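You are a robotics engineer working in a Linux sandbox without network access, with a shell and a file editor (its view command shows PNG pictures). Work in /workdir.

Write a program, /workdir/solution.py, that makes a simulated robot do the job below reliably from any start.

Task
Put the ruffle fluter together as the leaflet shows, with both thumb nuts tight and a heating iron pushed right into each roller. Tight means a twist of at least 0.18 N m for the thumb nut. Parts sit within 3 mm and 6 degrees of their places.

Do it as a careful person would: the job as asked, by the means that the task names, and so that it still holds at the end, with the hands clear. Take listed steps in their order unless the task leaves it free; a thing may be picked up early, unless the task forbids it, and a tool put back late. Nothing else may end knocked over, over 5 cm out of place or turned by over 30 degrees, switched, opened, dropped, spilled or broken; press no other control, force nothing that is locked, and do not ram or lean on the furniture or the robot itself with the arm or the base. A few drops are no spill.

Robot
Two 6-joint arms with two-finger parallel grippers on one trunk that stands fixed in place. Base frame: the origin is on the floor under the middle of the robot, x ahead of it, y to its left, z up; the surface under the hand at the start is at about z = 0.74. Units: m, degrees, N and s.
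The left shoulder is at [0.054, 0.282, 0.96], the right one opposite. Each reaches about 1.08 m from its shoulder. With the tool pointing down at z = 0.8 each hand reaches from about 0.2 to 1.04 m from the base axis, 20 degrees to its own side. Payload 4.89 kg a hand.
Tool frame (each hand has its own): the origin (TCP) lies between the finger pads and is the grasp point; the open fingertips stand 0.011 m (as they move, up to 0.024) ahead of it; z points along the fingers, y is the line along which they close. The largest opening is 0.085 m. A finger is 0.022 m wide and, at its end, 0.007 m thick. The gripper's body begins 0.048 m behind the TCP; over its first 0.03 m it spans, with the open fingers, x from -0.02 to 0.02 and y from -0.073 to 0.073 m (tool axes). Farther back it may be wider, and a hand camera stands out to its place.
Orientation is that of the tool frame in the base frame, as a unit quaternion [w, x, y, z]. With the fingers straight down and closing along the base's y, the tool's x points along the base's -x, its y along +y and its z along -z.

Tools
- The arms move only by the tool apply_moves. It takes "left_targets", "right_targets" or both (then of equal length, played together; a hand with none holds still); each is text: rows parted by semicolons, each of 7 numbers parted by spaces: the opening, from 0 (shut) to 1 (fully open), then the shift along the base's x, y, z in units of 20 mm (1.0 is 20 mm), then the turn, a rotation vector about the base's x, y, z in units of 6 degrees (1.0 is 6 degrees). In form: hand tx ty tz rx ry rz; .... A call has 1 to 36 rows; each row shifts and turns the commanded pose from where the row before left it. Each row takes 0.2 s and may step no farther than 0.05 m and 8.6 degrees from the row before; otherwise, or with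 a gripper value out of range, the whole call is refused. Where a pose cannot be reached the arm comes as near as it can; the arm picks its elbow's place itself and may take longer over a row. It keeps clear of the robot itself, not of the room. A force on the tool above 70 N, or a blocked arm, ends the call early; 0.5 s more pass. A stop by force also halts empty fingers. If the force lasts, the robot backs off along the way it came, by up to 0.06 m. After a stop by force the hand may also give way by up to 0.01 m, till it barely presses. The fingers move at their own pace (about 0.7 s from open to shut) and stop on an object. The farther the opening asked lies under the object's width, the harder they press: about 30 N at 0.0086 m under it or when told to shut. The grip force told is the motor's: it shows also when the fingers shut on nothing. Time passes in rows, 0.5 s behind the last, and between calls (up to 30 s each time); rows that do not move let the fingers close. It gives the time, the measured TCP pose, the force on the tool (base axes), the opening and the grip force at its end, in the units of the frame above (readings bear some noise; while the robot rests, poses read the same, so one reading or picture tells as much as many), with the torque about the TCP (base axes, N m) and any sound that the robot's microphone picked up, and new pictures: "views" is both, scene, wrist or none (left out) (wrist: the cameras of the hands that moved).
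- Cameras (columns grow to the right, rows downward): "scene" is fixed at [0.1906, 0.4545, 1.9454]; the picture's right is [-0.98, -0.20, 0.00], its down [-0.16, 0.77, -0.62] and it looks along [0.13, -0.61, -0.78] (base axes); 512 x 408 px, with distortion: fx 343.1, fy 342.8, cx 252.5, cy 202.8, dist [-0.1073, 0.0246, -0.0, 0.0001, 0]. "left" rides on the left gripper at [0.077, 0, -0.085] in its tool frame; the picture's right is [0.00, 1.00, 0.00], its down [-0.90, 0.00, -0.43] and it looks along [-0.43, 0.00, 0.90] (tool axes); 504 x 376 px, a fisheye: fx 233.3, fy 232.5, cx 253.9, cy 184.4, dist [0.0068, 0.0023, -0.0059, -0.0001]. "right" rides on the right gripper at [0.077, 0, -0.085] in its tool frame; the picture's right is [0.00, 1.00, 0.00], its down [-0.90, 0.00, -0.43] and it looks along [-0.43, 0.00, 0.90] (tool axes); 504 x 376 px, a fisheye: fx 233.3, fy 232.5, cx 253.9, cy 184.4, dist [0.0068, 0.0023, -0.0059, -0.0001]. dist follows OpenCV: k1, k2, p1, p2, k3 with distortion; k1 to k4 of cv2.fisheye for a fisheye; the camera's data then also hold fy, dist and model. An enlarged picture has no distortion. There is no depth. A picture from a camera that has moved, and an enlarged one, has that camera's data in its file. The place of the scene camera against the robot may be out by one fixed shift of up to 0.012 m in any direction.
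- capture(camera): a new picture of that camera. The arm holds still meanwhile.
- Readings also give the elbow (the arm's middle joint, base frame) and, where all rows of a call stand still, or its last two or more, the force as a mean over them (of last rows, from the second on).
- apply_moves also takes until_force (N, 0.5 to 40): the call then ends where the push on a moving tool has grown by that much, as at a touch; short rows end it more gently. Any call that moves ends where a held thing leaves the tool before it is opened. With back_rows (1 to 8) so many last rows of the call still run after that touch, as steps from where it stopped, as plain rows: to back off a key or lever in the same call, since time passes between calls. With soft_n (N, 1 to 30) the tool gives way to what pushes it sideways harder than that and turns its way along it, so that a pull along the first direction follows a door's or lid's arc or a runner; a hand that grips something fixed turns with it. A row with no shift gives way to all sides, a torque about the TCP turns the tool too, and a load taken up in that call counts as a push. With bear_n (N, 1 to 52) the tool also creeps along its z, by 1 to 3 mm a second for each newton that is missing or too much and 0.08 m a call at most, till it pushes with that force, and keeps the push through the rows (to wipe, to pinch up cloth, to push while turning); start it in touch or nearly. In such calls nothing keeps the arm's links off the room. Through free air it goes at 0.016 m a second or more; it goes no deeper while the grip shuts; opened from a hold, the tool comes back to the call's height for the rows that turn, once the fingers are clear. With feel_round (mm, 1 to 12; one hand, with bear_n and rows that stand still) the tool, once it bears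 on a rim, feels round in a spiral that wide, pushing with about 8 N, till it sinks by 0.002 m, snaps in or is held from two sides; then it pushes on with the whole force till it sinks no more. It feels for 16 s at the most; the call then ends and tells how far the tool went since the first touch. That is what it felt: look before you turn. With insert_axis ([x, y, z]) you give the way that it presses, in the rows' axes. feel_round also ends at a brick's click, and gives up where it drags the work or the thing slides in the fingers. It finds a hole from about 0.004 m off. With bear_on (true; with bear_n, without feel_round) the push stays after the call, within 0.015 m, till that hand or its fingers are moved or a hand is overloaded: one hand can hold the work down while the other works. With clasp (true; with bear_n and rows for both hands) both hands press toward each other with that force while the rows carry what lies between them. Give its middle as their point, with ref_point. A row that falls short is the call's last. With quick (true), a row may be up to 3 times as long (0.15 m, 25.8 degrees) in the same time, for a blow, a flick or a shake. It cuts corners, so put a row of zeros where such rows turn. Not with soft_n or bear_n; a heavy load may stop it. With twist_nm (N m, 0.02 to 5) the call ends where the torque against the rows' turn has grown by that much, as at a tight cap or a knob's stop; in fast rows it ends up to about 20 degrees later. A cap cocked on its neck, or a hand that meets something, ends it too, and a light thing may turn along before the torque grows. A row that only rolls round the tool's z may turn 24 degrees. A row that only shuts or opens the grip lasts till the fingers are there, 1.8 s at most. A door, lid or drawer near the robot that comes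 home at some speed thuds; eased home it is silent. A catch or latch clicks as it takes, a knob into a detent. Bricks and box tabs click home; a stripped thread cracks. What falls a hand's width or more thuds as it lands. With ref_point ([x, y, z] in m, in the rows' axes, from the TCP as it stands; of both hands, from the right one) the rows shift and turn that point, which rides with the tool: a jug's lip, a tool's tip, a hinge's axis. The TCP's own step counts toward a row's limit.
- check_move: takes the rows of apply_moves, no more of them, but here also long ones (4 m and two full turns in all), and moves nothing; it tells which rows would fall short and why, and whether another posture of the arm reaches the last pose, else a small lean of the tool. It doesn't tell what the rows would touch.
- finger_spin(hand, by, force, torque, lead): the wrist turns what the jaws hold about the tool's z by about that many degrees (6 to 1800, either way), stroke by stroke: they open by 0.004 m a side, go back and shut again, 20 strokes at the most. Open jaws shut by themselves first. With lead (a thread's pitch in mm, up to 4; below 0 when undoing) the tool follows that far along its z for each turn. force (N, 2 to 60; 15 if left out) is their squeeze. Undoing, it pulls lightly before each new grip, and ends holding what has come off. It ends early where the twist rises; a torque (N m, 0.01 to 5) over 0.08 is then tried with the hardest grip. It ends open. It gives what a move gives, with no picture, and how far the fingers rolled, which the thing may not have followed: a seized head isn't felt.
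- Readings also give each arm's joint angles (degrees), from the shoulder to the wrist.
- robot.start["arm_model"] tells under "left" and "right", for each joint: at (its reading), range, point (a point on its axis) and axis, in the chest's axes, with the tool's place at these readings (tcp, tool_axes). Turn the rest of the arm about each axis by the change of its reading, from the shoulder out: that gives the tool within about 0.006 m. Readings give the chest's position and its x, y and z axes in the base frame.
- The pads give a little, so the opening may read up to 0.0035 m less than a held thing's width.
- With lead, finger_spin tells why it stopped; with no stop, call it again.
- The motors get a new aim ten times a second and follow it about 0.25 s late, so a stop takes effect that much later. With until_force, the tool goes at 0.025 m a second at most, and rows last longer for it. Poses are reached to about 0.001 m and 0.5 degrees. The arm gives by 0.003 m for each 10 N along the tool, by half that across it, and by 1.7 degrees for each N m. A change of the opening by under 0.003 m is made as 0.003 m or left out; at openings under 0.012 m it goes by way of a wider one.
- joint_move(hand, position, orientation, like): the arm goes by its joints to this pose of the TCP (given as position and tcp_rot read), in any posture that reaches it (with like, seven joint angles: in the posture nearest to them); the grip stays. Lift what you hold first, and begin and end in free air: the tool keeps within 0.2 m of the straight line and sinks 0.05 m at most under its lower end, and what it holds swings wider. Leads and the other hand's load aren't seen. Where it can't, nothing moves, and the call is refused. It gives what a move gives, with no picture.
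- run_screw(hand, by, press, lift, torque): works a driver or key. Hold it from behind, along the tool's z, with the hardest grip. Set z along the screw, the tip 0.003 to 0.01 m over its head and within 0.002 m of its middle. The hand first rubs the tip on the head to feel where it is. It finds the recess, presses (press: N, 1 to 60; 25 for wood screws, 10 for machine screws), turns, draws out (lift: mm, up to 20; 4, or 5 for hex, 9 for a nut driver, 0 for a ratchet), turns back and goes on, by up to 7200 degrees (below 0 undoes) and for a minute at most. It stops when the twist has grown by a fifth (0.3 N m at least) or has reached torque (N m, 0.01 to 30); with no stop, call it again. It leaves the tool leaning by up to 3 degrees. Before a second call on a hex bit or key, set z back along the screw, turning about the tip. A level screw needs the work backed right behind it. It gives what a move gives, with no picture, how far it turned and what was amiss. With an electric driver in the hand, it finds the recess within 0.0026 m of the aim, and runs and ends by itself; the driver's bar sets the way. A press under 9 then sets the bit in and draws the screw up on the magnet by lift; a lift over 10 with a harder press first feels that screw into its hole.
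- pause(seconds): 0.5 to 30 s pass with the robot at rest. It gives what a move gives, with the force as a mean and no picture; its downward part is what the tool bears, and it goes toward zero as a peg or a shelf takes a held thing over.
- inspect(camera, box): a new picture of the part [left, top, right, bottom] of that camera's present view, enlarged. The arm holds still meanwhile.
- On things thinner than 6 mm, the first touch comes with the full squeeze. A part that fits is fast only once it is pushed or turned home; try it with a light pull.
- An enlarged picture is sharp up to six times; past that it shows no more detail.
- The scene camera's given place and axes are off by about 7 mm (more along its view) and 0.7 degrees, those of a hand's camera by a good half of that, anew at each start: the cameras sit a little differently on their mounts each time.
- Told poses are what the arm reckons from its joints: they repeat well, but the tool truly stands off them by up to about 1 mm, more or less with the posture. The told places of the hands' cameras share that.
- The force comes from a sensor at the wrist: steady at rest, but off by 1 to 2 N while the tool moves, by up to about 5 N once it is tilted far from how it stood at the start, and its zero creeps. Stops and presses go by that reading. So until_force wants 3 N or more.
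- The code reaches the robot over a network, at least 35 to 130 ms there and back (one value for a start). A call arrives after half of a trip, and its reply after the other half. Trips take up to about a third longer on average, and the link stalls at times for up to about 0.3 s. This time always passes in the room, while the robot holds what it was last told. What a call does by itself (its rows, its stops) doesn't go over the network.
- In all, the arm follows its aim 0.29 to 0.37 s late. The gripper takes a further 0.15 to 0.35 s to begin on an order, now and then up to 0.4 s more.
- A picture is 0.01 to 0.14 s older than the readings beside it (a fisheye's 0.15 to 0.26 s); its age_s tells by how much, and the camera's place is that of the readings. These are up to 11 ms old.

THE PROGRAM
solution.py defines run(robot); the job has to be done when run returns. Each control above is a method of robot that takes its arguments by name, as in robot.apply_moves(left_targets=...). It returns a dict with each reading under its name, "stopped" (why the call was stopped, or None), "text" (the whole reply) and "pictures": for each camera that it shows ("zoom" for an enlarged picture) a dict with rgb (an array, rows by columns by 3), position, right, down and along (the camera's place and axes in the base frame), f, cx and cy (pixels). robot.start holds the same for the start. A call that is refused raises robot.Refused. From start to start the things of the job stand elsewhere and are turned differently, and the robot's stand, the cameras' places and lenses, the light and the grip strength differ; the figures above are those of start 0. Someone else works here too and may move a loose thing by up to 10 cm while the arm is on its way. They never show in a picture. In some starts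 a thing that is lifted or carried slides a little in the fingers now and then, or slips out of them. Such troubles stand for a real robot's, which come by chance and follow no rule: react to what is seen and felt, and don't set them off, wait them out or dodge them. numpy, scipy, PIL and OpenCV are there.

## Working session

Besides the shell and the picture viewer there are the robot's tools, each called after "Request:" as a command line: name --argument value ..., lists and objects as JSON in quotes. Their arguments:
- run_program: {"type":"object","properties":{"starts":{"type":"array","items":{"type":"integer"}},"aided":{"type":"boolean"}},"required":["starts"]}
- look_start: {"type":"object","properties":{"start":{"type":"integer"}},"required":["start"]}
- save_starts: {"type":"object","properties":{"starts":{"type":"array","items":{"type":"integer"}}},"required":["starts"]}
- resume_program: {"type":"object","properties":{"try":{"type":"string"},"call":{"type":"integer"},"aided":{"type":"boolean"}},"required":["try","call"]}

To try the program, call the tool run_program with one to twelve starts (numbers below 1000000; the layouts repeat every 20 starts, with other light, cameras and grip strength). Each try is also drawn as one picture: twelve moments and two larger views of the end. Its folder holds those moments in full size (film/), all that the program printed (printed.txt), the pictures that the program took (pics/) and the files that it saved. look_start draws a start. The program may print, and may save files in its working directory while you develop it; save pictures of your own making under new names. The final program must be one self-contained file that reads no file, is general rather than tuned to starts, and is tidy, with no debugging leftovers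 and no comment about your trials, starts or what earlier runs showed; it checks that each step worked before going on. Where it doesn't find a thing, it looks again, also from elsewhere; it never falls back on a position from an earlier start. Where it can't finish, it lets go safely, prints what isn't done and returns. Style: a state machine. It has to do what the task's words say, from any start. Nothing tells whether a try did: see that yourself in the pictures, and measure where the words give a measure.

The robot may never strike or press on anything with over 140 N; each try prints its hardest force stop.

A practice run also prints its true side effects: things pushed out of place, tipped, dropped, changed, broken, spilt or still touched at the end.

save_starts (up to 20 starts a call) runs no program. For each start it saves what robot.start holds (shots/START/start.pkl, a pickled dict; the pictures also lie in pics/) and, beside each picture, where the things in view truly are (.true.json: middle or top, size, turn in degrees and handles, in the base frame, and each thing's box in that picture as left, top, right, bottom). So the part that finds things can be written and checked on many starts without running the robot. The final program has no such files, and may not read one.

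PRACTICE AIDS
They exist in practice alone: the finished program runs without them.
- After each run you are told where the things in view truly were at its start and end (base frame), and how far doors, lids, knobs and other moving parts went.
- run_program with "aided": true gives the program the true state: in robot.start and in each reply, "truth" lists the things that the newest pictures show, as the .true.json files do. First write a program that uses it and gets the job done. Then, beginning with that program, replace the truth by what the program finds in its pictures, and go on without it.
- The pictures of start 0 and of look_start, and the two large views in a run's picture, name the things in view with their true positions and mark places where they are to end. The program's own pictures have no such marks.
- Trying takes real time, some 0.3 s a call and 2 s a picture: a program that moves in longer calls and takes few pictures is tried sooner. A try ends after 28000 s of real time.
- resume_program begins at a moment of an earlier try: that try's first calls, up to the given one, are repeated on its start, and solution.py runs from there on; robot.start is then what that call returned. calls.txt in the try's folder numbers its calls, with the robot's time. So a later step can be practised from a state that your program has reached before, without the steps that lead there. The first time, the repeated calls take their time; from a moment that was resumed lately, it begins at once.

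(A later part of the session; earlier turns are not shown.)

Request:
run_program --starts '[1,2,3,6]'

```text
start 1: the program ran to its end; ended at 747 s after 419 calls; force stops 0; side effects: none; picture: runs/019_start1/film.png
truly, at the start (base frame, m): half bearing middle [0.549, 0.324, 0.748], turned -46.0 degrees; half bearing middle [0.621, 0.164, 0.748], turned -74.0 degrees; double bearing middle [0.718, 0.256, 0.755], turned -120.0 degrees; rubber buffer middle [0.558, 0.2, 0.747], turned 11.0 degrees; half bearing middle [0.639, 0.238, 0.748], turned 69.0 degrees; half bearing middle [0.527, 0.1, 0.748], turned -89.0 degrees; double bearing middle [0.372, 0.203, 0.755], turned -69.0 degrees; rubber buffer middle [0.442, 0.387, 0.747], turned -113.0 degrees; crank roller middle [0.497, -0.057, 0.755], turned 84.0 degrees; plain roller middle [0.697, -0.254, 0.784], turned -87.0 degrees; heating iron middle [0.749, -0.237, 0.774], turned -87.0 degrees; heating iron middle [0.794, -0.235, 0.774], turned -87.0 degrees; fluter yoke middle [0.847, 0.336, 0.753], turned -169.0 degrees; feed block middle [0.766, 0.16, 0.767], turned -42.0 degrees; thumb nut middle [0.712, -0.014, 0.748], turned -66.0 degrees; thumb nut middle [0.814, -0.095, 0.748], turned -162.0 degrees
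truly, at the end (base frame, m): half bearing middle [0.65, 0.088, 0.782], turned -90.0 degrees; half bearing middle [0.561, 0.165, 0.749], turned -117.0 degrees; double bearing middle [0.65, -0.028, 0.805], turned -90.0 degrees; rubber buffer middle [0.558, 0.201, 0.747], turned 10.0 degrees; half bearing middle [0.65, -0.028, 0.782], turned 90.0 degrees; half bearing middle [0.65, 0.088, 0.84], turned -90.0 degrees; double bearing middle [0.65, 0.088, 0.805], turned -90.0 degrees; rubber buffer middle [0.442, 0.387, 0.747], turned -113.0 degrees; crank roller middle [0.651, 0.011, 0.779], turned -90.0 degrees; plain roller middle [0.65, 0.031, 0.82], turned -90.0 degrees; heating iron middle [0.749, -0.237, 0.774], turned -87.0 degrees; heating iron middle [0.794, -0.235, 0.774], turned -87.0 degrees; fluter yoke middle [0.847, 0.336, 0.753], turned -169.0 degrees; feed block middle [0.766, 0.16, 0.767], turned -42.0 degrees; thumb nut middle [0.712, -0.014, 0.748], turned -66.0 degrees; thumb nut middle [0.814, -0.095, 0.748], turned -162.0 degrees
PICK: the left hand was stopped: stopped in row 3 (left hand): the held thing left the tool; the commanded pose is now the measured one
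INSERT: the half bearing does not go in
INSERT: the half bearing does not go in
RECOVER: the left hand was stopped: stopped in row 7 (left hand): the held thing left the tool; the commanded pose is now the measured one
Not done: left upper half bearing, right upper half bearing, left rubber buffer, right rubber buffer, yoke, left thumb nut, right thumb nut, feed block, lower heating iron, upper heating iron
calls 419 views 84 clock 747.0 real 687

start 2: the program ran to its end; ended at 1419 s after 662 calls; force stops 0; side effects: none; picture: runs/019_start2/film.png
truly, at the start (base frame, m): half bearing middle [0.606, 0.145, 0.748], turned -7.0 degrees; half bearing middle [0.381, 0.096, 0.748], turned -108.0 degrees; double bearing middle [0.768, 0.176, 0.755], turned -148.0 degrees; rubber buffer middle [0.537, 0.323, 0.747], turned -97.0 degrees; half bearing middle [0.525, 0.04, 0.748], turned 87.0 degrees; half bearing middle [0.508, 0.106, 0.748], turned -125.0 degrees; double bearing middle [0.689, 0.061, 0.755], turned 46.0 degrees; rubber buffer middle [0.434, -0.113, 0.747], turned -34.0 degrees; crank roller middle [0.506, -0.275, 0.755], turned 68.0 degrees; plain roller middle [0.691, -0.26, 0.784], turned -95.0 degrees; heating iron middle [0.745, -0.25, 0.774], turned -95.0 degrees; heating iron middle [0.79, -0.253, 0.774], turned -95.0 degrees; fluter yoke middle [0.638, 0.252, 0.753], turned -10.0 degrees; feed block middle [0.778, 0.114, 0.767], turned 172.0 degrees; thumb nut middle [0.734, -0.05, 0.748], turned 48.0 degrees; thumb nut middle [0.679, -0.049, 0.748], turned -88.0 degrees
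truly, at the end (base frame, m): half bearing middle [0.6, -0.012, 0.782], turned 90.0 degrees; half bearing middle [0.6, -0.012, 0.828], turned 89.0 degrees; double bearing middle [0.6, -0.128, 0.805], turned -90.0 degrees; rubber buffer middle [0.6, -0.012, 0.843], turned -90.0 degrees; half bearing middle [0.6, -0.128, 0.782], turned 90.0 degrees; half bearing middle [0.6, -0.128, 0.828], turned 90.0 degrees; double bearing middle [0.6, -0.012, 0.805], turned 90.0 degrees; rubber buffer middle [0.6, -0.128, 0.843], turned -90.0 degrees; crank roller middle [0.599, -0.091, 0.779], turned -90.0 degrees; plain roller middle [0.6, -0.071, 0.82], turned -90.0 degrees; heating iron middle [0.6, -0.036, 0.789], turned -90.0 degrees; heating iron middle [0.6, -0.036, 0.819], turned -90.0 degrees; fluter yoke middle [0.6, -0.07, 0.863], turned 90.0 degrees; feed block middle [0.555, -0.071, 0.779], turned -90.0 degrees; thumb nut middle [0.619, -0.012, 0.865], turned -67.0 degrees; thumb nut middle [0.619, -0.128, 0.865], turned 141.0 degrees
INSERT: the yoke does not go in
The fluter is put together.
calls 662 views 117 clock 1418.8 real 1158

start 3: the program ran to its end; ended at 1234 s after 585 calls; force stops 0; side effects: none; picture: runs/019_start3/film.png
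truly, at the start (base frame, m): half bearing middle [0.523, -0.027, 0.748], turned -143.0 degrees; half bearing middle [0.486, 0.072, 0.748], turned -120.0 degrees; double bearing middle [0.748, -0.001, 0.755], turned -154.0 degrees; rubber buffer middle [0.563, -0.088, 0.747], turned -4.0 degrees; half bearing middle [0.575, 0.283, 0.748], turned -121.0 degrees; half bearing middle [0.553, 0.079, 0.748], turned -80.0 degrees; double bearing middle [0.792, 0.012, 0.755], turned 179.0 degrees; rubber buffer middle [0.465, -0.159, 0.747], turned 50.0 degrees; crank roller middle [0.65, -0.273, 0.774], turned -110.0 degrees; plain roller middle [0.713, -0.275, 0.784], turned -110.0 degrees; heating iron middle [0.768, -0.279, 0.774], turned -110.0 degrees; heating iron middle [0.81, -0.294, 0.774], turned -110.0 degrees; fluter yoke middle [0.741, 0.143, 0.753], turned 157.0 degrees; feed block middle [0.804, -0.079, 0.767], turned 170.0 degrees; thumb nut middle [0.824, 0.06, 0.748], turned -13.0 degrees; thumb nut middle [0.839, -0.165, 0.748], turned 62.0 degrees
truly, at the end (base frame, m): half bearing middle [0.65, -0.128, 0.782], turned -90.0 degrees; half bearing middle [0.65, -0.012, 0.828], turned -90.0 degrees; double bearing middle [0.65, -0.128, 0.805], turned -90.0 degrees; rubber buffer middle [0.65, -0.128, 0.843], turned 90.0 degrees; half bearing middle [0.65, -0.012, 0.782], turned -90.0 degrees; half bearing middle [0.65, -0.128, 0.828], turned 90.0 degrees; double bearing middle [0.65, -0.012, 0.805], turned 90.0 degrees; rubber buffer middle [0.65, -0.012, 0.843], turned -90.0 degrees; crank roller middle [0.65, -0.091, 0.779], turned -90.0 degrees; plain roller middle [0.65, -0.071, 0.82], turned -90.0 degrees; heating iron middle [0.65, -0.036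, 0.789], turned -90.0 degrees; heating iron middle [0.65, -0.036, 0.819], turned -90.0 degrees; fluter yoke middle [0.65, -0.07, 0.863], turned -90.0 degrees; feed block middle [0.605, -0.07, 0.779], turned 90.0 degrees; thumb nut middle [0.669, -0.128, 0.865], turned -150.0 degrees; thumb nut middle [0.669, -0.012, 0.867], turned -22.0 degrees
PICK: the rubber buffer is not where it was seen
PICK: the fingers did not shut on the rubber buffer
The fluter is put together.
calls 585 views 114 clock 1234.0 real 1034

start 6: the program ran to its end; ended at 1526 s after 742 calls; force stops 0; side effects: none; picture: runs/019_start6/film.png
truly, at the start (base frame, m): half bearing middle [0.783, 0.03, 0.748], turned 76.0 degrees; half bearing middle [0.551, 0.004, 0.748], turned -57.0 degrees; double bearing middle [0.693, 0.332, 0.755], turned 21.0 degrees; rubber buffer middle [0.822, -0.055, 0.747], turned -125.0 degrees; half bearing middle [0.599, 0.231, 0.748], turned 30.0 degrees; half bearing middle [0.529, 0.052, 0.748], turned -64.0 degrees; double bearing middle [0.504, 0.29, 0.755], turned 88.0 degrees; rubber buffer middle [0.8, 0.077, 0.747], turned -63.0 degrees; crank roller middle [0.479, -0.216, 0.755], turned -112.0 degrees; plain roller middle [0.768, -0.301, 0.784], turned -109.0 degrees; heating iron middle [0.823, -0.304, 0.774], turned -109.0 degrees; heating iron middle [0.866, -0.318, 0.774], turned -109.0 degrees; fluter yoke middle [0.868, 0.268, 0.753], turned 36.0 degrees; feed block middle [0.679, 0.107, 0.767], turned -77.0 degrees; thumb nut middle [0.833, 0.022, 0.748], turned 86.0 degrees; thumb nut middle [0.826, -0.161, 0.748], turned 7.0 degrees
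truly, at the end (base frame, m): half bearing middle [0.7, -0.128, 0.782], turned -90.0 degrees; half bearing middle [0.7, -0.128, 0.828], turned 90.0 degrees; double bearing middle [0.7, -0.012, 0.805], turned -90.0 degrees; rubber buffer middle [0.7, -0.012, 0.843], turned 90.0 degrees; half bearing middle [0.7, -0.012, 0.782], turned 90.0 degrees; half bearing middle [0.7, -0.012, 0.828], turned -90.0 degrees; double bearing middle [0.7, -0.128, 0.805], turned -90.0 degrees; rubber buffer middle [0.7, -0.128, 0.843], turned -90.0 degrees; crank roller middle [0.7, -0.091, 0.779], turned -90.0 degrees; plain roller middle [0.7, -0.071, 0.82], turned -90.0 degrees; heating iron middle [0.7, -0.036, 0.789], turned -90.0 degrees; heating iron middle [0.7, -0.036, 0.819], turned -90.0 degrees; fluter yoke middle [0.701, -0.069, 0.863], turned -90.0 degrees; feed block middle [0.655, -0.071, 0.779], turned -90.0 degrees; thumb nut middle [0.719, -0.128, 0.865], turned -63.0 degrees; thumb nut middle [0.719, -0.012, 0.864], turned -79.0 degrees
CHOOSE: no heating iron is to be seen
CHECK: the heating iron is not to be seen in its place
Not done: upper heating iron
calls 742 views 151 clock 1525.7 real 1218
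```

```bash
cd /workdir && ls && wc -l src/*.py && cat lg.sh && cat dbg.py dbg_opts.py
```

```text
build.py
chk.py
dbg.py
dbg_opts.py
dev.py
ed.py
fit_frame.py
fit_frame2.py
fit_frame3.py
fit_parts.py
lg.sh
lib0.py
models_dev.py
mont.py
ortho.py
pics
runs
shots
solution.py
src
start0
sv.py
t1.py
t2.py
t3.py
t4.py
t5.py
t6.py
t7.py
t8.py
t9.py
t_survey.py
tile.py
tl.py
tri.py
truth.py
v
   95 src/a_geom.py
  136 src/b_shape.py
  171 src/c_parts.py
  135 src/cc_kinds.py
  340 src/d_view.py
  157 src/e_arm.py
  199 src/f_scene.py
  213 src/ff_survey.py
  139 src/g_plan.py
  234 src/h_job.py
 1819 total
#!/bin/bash
# lg.sh RUN : compact log
grep -v "^PICK\|^CARRY\|^LINE_UP\|^INSERT\|^LET_GO\|^CHECK" $(ls -d /workdir/runs/*$1 | tail -1)/log.txt | sed 's/vs start//; s/grasp vs nominal (tool axes)/G/; s/; the commanded pose.*//; s/the force on the tool changed by as much as was asked/touch/; s/, / /g; s/-0\.0\b/0/g; s/\b0\.0\b/0/g'
# ---- development harness (not part of the final program)
import pickle, time, os
DBG = dict(stop_after=None, resume=None)
exec(open('/workdir/dbg_opts.py').read())
class Spy:
    def __init__(s, robot): s.robot, s.calls, s.clock = robot, 0, 0
    def __getattr__(s, k):
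        f = getattr(s.robot, k)
        if not callable(f) or k == 'Refused': return f
        def call(**a):
            r = f(**a); s.calls += 1
            if 'clock' in r: s.clock = r['clock']
            if r.get('stopped') or k == 'finger_spin':
                side = a.get('hand') or ('left' if 'left_targets' in a else 'right')
                log('   stop', s.calls, side, r[side + '_position'], r.get('stopped'), r['text'][:1500].replace('\n', ' | ') if k == 'finger_spin' else '')
            return r
        return call
LOG = []
def log(*a):
    with open('log.txt', 'a') as f: f.write(' '.join(str(x) for x in a) + '\n')
def r1(v, k=1): return np.round(np.asarray(v, float), k).tolist()
def show(p): v = untwist(p); return r1(np.r_[v[:3] / MM, np.degrees(v[3:])])
SHAPES = {id(k.shape): k.name for k in (FRAME, RACK, HALF, DOUBLE, BUFFER, CRANK, PLAIN, YOKE, NUT, FEED, IRON)}
def name_of(shape):
    return SHAPES.get(id(shape)) or next(('gripper', o) for o in range(88) if gripper_shape(o, False) is shape)
_look = Arm.look
VIEWS = []
def look(self, point, radius):
    v = _look(self, point, radius); v.n = len(VIEWS); v.call = self.robot.calls; v.fits = []; v.state = STATE[0]; v.side = self.side; v.tool = self.pose
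    VIEWS.append(v); return v
Arm.look = look
_best_fit = best_fit
def best_fit(views, shape, starts, *a, **k):
    fit = _best_fit(views, shape, starts, *a, **k)
    for v in views:
        if hasattr(v, 'fits'): v.fits.append((name_of(shape), fit.pose, fit.share, starts[0], [(name_of(s), p) for s, p in v.hiders]))
    if STATE[0] not in ('survey', 'seek'): log('   fit', views[0].n, name_of(shape), 'share', round(fit.share, 2), 'merit', round(fit.merit), 'vs start', r1(k.get('axes', np.eye(3)).T @ (carry(fit.pose, shape.middle) - carry(starts[0], shape.middle)) / MM), r1(k.get('axes', np.eye(3)).T @ np.degrees(untwist(fit.pose @ inverse(starts[0]))[3:])))
    return fit
SAVED = [0]
def flush(final=False):
    os.makedirs('views', exist_ok=True)
    for v in VIEWS[SAVED[0]:]:
        pickle.dump(dict(jpg=cv2.imencode('.png', v.rgb.astype(np.uint8))[1] if DBG.get('png') else cv2.imencode('.jpg', v.rgb.astype(np.uint8), [1, 97, cv2.IMWRITE_JPEG_SAMPLING_FACTOR, cv2.IMWRITE_JPEG_SAMPLING_FACTOR_444])[1], told=v.told, f=v.f, centre=v.centre, mount=v.sight.mount, colour=v.sight.table_colour,
                         fits=v.fits, state=v.state, side=v.side, tool=v.tool, gripper=name_of(v.gripper[0]), call=v.call), open(f'views/{v.n:03d}.pkl', 'wb'))
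    for k in range(SAVED[0], len(VIEWS)): VIEWS[k] = None
    SAVED[0] = len(VIEWS)
STATE = ['']
def snapshot(job):
    sc = job.scene
    th = lambda t: t and (t.kind.name, t.pose, t.quality)
    return dict(frame=th(sc.frame), rack=th(sc.rack), loose=[th(t) for t in sc.loose], fitted={s.name: th(t) for s, t in sc.fitted.items()},
                ground=sc.ground and sc.ground.__dict__, workplace=sc.workplace, sights=[(a.sight.mount, a.sight.table_colour, a.told_camera, a.asked) for a in job.hands.arms], rounds=job.surveyor.rounds)
def restore(job, d):
    K = {k.name: k for k in (FRAME, RACK, HALF, DOUBLE, BUFFER, CRANK, PLAIN, YOKE, NUT, FEED, IRON)}
    th = lambda t: t and Thing(K[t[0]], t[1], t[2]); sc = job.scene
    sc.frame, sc.rack, sc.loose = th(d['frame']), th(d['rack']), [th(t) for t in d['loose']]
    sc.fitted = {s: th(d['fitted'][s.name]) for s in sc.steps if s.name in d['fitted']}
    sc.ground = Ground.__new__(Ground); sc.ground.__dict__.update(d['ground']); sc.workplace = d['workplace']
    for a, (m, c, t, asked) in zip(job.hands.arms, d['sights']): a.sight.mount, a.sight.table_colour, a.told_camera, a.asked = m, c, t, asked
    job.surveyor.rounds = d['rounds']
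def wrap(name):
    f = getattr(Job, name)
    def g(self):
        STATE[0] = name; t0 = time.process_time(); spy = self.robot
        if name == 'survey' and DBG['resume']:
            restore(self, pickle.load(open(DBG['resume'], 'rb'))); DBG['resume'] = None
            if not DBG.get('resume_survey'): return State.CHOOSE
        if name == 'choose':
            os.makedirs('snap', exist_ok=True); pickle.dump(snapshot(self), open(f'snap/{spy.calls}.pkl', 'wb'))
            if spy.clock > DBG.get('most_time', 1500) or DBG['stop_after'] is not None and len(self.scene.fitted) >= DBG['stop_after']: return State.FINISH
        log(name.upper(), 'call', spy.calls, 'view', len(VIEWS), 't', getattr(spy, 'clock', 0), self.scene.undone[0].name if name == 'choose' and self.scene.undone else '')
        try:
            return f(self)
        except Exception as e:
            log('   !!!', type(e).__name__, e); raise
        finally:
            p, sc = self.plan, self.scene
            if name == 'seek':
                for t in sc.loose[-1:]: log('   last loose', t.kind.name, r1(t.middle, 4), 'up', r1(t.pose[2, :3], 2), 'q', round(t.quality, 2))
            if name == 'survey' and sc.frame:
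                for a in self.hands.arms: log('   mount', a.side, show(a.sight.mount))
                for t in sc.things(): log('   ', t.kind.name, r1(t.middle, 4), 'yaw', round(heading(t.pose[:3, 0]), 1), 'up', r1(t.pose[2, :3], 2), 'q', round(t.quality, 2))
            if name == 'choose' and p:
                log('   plan', p.arm.side, p.thing.kind.name, r1(p.thing.middle, 3), '->', p.goal.name, 'tilts', round(angle_between(-Z, (p.thing.pose @ p.grip.tool)[:3, 2])), round(angle_between(-Z, (p.goal.place @ p.grip.tool)[:3, 2])),
                    'grip', r1(p.grip.tool[:3, 3] / MM), r1(p.grip.tool[:3, 0], 2), 'open', r1(p.opening / MM), 'standoff', r1(p.stand_off / MM), 'cost', r1(p.cost), 'goalcost', r1(p.goal.cost), 'cpu', r1(time.process_time() - t0))
            if name in ('pick', 'carry', 'line_up') and self.grasp is not None:
                log('   opening', r1(p.arm.opening / MM), 'grasp vs nominal (tool axes)', r1((carry(self.grasp, p.thing.kind.shape.middle) - carry(inverse(p.grip.tool), p.thing.kind.shape.middle)) / MM), show(self.grasp @ p.grip.tool)[3:])
            flush()
    setattr(Job, name, g)
for _s in State:
    if _s is not State.END: wrap(_s.name.lower())
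_short = Job.short_of_goal
def short(self):
    p = self.plan; now = inverse(self.fluter) @ p.arm.pose @ self.grasp
    log('   at', r1((now - p.goal.place)[:3, 3] / MM), show(now @ inverse(p.goal.place))[3:], 'force', r1(p.arm.force)); return _short(self)
Job.short_of_goal = short
def run(robot):
    t0 = time.time(); spy = Spy(robot)
    if DBG['resume']:
        first = pickle.load(open(DBG.get('start') or os.path.dirname(DBG['resume']) + '/../start.pkl', 'rb'))
        spy.start = {**first, **robot.start, 'pictures': first['pictures']}
    pickle.dump(spy.start, open('start.pkl', 'wb'))
    job = Job(spy); job.run()
    print('calls', spy.calls, 'views', len(VIEWS), 'clock', spy.clock, 'real', round(time.time() - t0))
DBG.update(stop_after=None)
```

```bash
cd /workdir && cat src/h_job.py
```

```text
# ---------------------------------------------------------------- the job

SQUEEZE = 9 * MM        # how far under a part's width the fingers are driven
TIGHT = 0.26            # N m, for a thumb nut
PITCH = 1.0             # mm, of the studs
MOST_MOVES = 9          # for one step


class State(enum.Enum):
    SURVEY = enum.auto()
    SEEK = enum.auto()
    CHOOSE = enum.auto()
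    PICK = enum.auto()
    CARRY = enum.auto()
    LINE_UP = enum.auto()
    INSERT = enum.auto()
    TIGHTEN = enum.auto()
    LET_GO = enum.auto()
    CHECK = enum.auto()
    RECOVER = enum.auto()
    FINISH = enum.auto()
    END = enum.auto()


class Job:
    """The state machine. Each state is a method of its name, which gives the next state."""

    def __init__(self, robot):
        self.robot, self.scene = robot, Scene()
        self.hands = Hands(robot, self.scene)
        self.surveyor, self.planner = Surveyor(self.hands), Planner(self.hands)
        self.plan = None
        self.grasp = None       # the pose of the held part in the tool's axes
        self.fluter = None      # the pose of the frame as the working hand last saw it
        self.lost = None        # a part that is no longer where it was last known
        self.moves = self.tries = 0

    def run(self):
        state = State.SURVEY
        while state is not State.END:
            try:
                state = getattr(self, state.name.lower())()
            except (Trouble, self.robot.Refused) as trouble:
                print(f"{state.name}: {trouble}")
                self.moves += 1
                state = {State.RECOVER: State.FINISH, State.FINISH: State.END}.get(state, State.RECOVER)
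        undone = [step.name for step in self.scene.undone]
        print("Not done: " + ", ".join(undone) if undone else "The fluter is put together.")

    @property
    def arm(self):
        return self.plan.arm

    @property
    def load(self):
        return [(self.plan.thing.kind.shape, self.grasp)]

    def holding(self):
        return self.grasp is not None and -4.5 * MM < self.arm.opening - self.plan.grip.width < 2 * MM

    def tool_for(self, before):
        """The tool pose that puts the held part that far before its goal."""
        return self.fluter @ self.plan.goal.before(before) @ inverse(self.grasp)

    def short_of_goal(self):
        return self.plan.goal.short_by(inverse(self.fluter) @ self.arm.pose @ self.grasp)

    def survey(self):
        self.surveyor.survey()
        return State.CHOOSE

    def seek(self):
        lost, self.lost = self.lost, None
        self.surveyor.seek(lost.kind, lost.middle)
        return State.SURVEY if self.scene.lacks(lost.kind) else State.CHOOSE

    def choose(self):
        self.plan = None
        if not self.scene.undone or self.moves >= MOST_MOVES:
            return State.FINISH
        self.moves += 1
        self.plan = self.planner.next_move(self.scene.undone[0])
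        return State.PICK

    def pick(self):
        arm, thing, grip = self.arm, self.plan.thing, self.plan.grip
        shape = thing.kind.shape
        arm.asked = min(self.plan.opening, FULL_OPENING)
        self.hands.travel(arm, thing.pose @ grip.tool @ shift(z=-HOVER))
        view = self.hands.look(arm, thing.middle, shape.radius + 12 * MM, without=thing)
        fit = best_fit([view], shape, [thing.pose], FLAT, 6 * MM)
        if fit.share < 0.45:
            raise Trouble(f"the {thing.kind.name} is not where it was seen")
        distance, angle = gap(thing.pose, fit.pose)
        thing.pose = fit.pose
        if distance > 4 * MM or angle > 7 and thing.kind is not NUT:
            return State.CHOOSE
        tool = thing.pose @ grip.tool
        arm.go(tool @ shift(z=-0.8 * HOVER), step=0.01)
        if arm.feel(tool, 6):
            arm.go(tool @ shift(z=-HOVER), step=0.01)
            raise Trouble(f"the fingers met something on their way to the {thing.kind.name}")
        arm.trim(tool)
        arm.set_opening(grip.width - SQUEEZE)
        self.grasp = inverse(arm.pose) @ thing.pose
        self.grasp = moved(self.grasp, (inverse(grip.tool) - self.grasp)[:3, 3] * Y)
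        self.scene.loose.remove(thing)
        if not self.holding():
            raise Trouble(f"the fingers did not shut on the {thing.kind.name}")
        self.fluter, self.tries = self.scene.frame.pose, 0
        if self.plan.goal.is_under_way(inverse(self.fluter) @ thing.pose):
            return State.INSERT
        arm.go(moved(arm.pose, 0.03 * Z), step=0.01)
        return State.CARRY

    def see_held(self):
        """Measures how the part lies in the fingers. Gives the picture."""
        arm, kind = self.arm, self.plan.thing.kind
        if not self.holding():
            raise Trouble(f"the {kind.name} has slipped out")
        arm.rest()
        held = Thing(kind, arm.pose @ self.grasp)
        view = self.hands.look(arm, held.middle, max(kind.shape.radius + 8 * MM, 40 * MM))
        axes, pads = arm.pose[:3, :3], carry(arm.pose, (0, 0, 0.015))
        leeway = (3, 0.5, 3, 1, 5, 1)
        fit = best_fit([view], kind.shape, [held.pose], leeway, axes=axes)
        if fit.share < 0.6:
            starts = [moved(swung(held.pose, pads, axes[:, 1], angle), axes @ (x * MM, 0, z * MM))
                      for angle in range(-30, 31, 5) for x in range(-8, 9, 2) for z in range(-4, 13, 2)]
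            fit = best([fit, best_fit([view], kind.shape, starts, leeway, axes=axes, tries=6)])
        # One picture tells little of depth, so a small shift across the pads is not believed at first.
        across = (carry(fit.pose, kind.shape.middle) - held.middle) @ axes[:, 0]
        if abs(across) < 1.6 * MM and self.tries % 2 == 0:
            fit = best_fit([view], kind.shape, [moved(fit.pose, -across * axes[:, 0])], (0, *leeway[1:]), axes=axes)
        if fit.share < 0.35:
            raise Trouble(f"the {kind.name} does not show in the fingers")
        self.grasp = inverse(arm.pose) @ fit.pose
        view.hiders.append((kind.shape, fit.pose))
        return view

    def carry(self):
        self.see_held()
        self.hands.travel(self.arm, self.tool_for(self.plan.goal.lead_in + 4 * MM), self.load)
        return State.LINE_UP

    def line_up(self):
        view = self.see_held()
        frame = self.scene.frame
        view.hiders = [body for body in view.hiders if body[0] is not FRAME.shape]
        fit = best_fit([view], FRAME.shape, [frame.pose], (1.5, 1.5, 0, 0, 0, 0), tries=1)
        self.fluter = fit.pose if fit.share > 0.5 and gap(fit.pose, frame.pose)[0] < 3 * MM else frame.pose
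        self.arm.trim(self.tool_for(self.plan.goal.lead_in))
        return State.INSERT

    def insert(self):
        arm, goal, stand_off = self.arm, self.plan.goal, self.plan.stand_off
        arm.feel(self.tool_for(stand_off or -3 * MM), 8)
        if not self.holding():
            raise Trouble(f"the {goal.kind.name} has slipped out")
        if self.short_of_goal() < (stand_off + 2.5 * MM if not goal.screwed else 15 * MM):
            return State.TIGHTEN if goal.screwed else State.LET_GO
        self.tries += 1
        arm.go(self.tool_for(goal.lead_in + 2 * MM), step=0.01)
        if self.tries > 3:
            raise Trouble(f"the {goal.kind.name} does not go in")
        return State.LINE_UP

    def tighten(self):
        arm = self.arm
        for _ in range(3):
            reply = arm.read(self.robot.finger_spin(hand=arm.side, by=1800, force=15, torque=TIGHT, lead=PITCH))
            if "no stop" not in reply["text"]:
                break
        return State.LET_GO

    def let_go(self):
        arm, goal = self.arm, self.plan.goal
        arm.set_opening(self.plan.grip.width + LET_GO)
        self.grasp, self.plan.thing.pose = None, self.scene.frame.pose @ goal.place
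        self.scene.loose.append(self.plan.thing)
        back = -self.fluter[:3, :3] @ goal.way_in
        arm.go(moved(arm.pose, back * 0.03), step=0.015)
        return State.CHECK

    def check(self):
        """Measures where the part has come to rest."""
        scene, goal, thing = self.scene, self.plan.goal, self.plan.thing
        step, frame = scene.undone[0], scene.frame.pose
        view = self.hands.look_at(thing, 0.2, 0.025, [frame[:3, :3] @ goal.way_in])
        starts = [frame @ goal.before(distance) for distance in np.arange(0, goal.lead_in, 2 * MM)]
        fit = best_fit([view], thing.kind.shape, starts, (1, 1, 2, 3, 2, 2), axes=frame[:3, :3])
        if fit.share < 0.4:
            raise Trouble(f"the {thing.kind.name} is not to be seen in its place")
        thing.pose = fit.pose
        misses = [gap(frame @ variant.place, fit.pose) for variant in step.variants()]
        if thing.kind is step.kind and any(distance < 2.2 * MM and angle < 5 for distance, angle in misses):
            scene.loose.remove(thing)
            scene.fitted[step] = Thing(step.kind, frame @ step.place)
            self.moves = 0
        return State.CHOOSE

    def lay_down(self):
        """Lays the held part on a free spot, the way up that it lay before."""
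        arm, thing = self.arm, self.plan.thing
        spot = next(self.scene.free_spots(thing), thing.middle)
        pose = moved(thing.pose, spot - thing.middle)
        pose = swung(pose, spot, Z, arm.linkage(pose @ inverse(self.grasp))[2])
        pose = moved(pose, (self.scene.level - carry(pose, thing.kind.shape.hull)[:, 2].min()) * Z)
        self.hands.travel(arm, moved(pose, 0.03 * Z) @ inverse(self.grasp), self.load)
        arm.feel(moved(pose, -5 * MM * Z) @ inverse(self.grasp), 5)

    def recover(self):
        """Frees the hand, and notes where the part that it was after has to be sought."""
        if self.plan:
            thing = self.lost = self.plan.thing
            if self.holding():
                self.lay_down()
            if self.grasp is not None:
                thing.pose = self.arm.pose @ self.grasp
                self.arm.set_opening(max(self.arm.opening, self.plan.grip.width) + LET_GO)
                self.arm.go(moved(self.arm.pose, 0.04 * Z), step=0.015)
            if thing in self.scene.loose:
                self.scene.loose.remove(thing)
        self.plan = self.grasp = None
        return State.FINISH if self.moves >= MOST_MOVES else State.SEEK if self.lost else State.SURVEY

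    def finish(self):
        for arm in self.hands.arms:
            self.hands.park(arm)
        return State.END


def run(robot):
    Job(robot).run()
```

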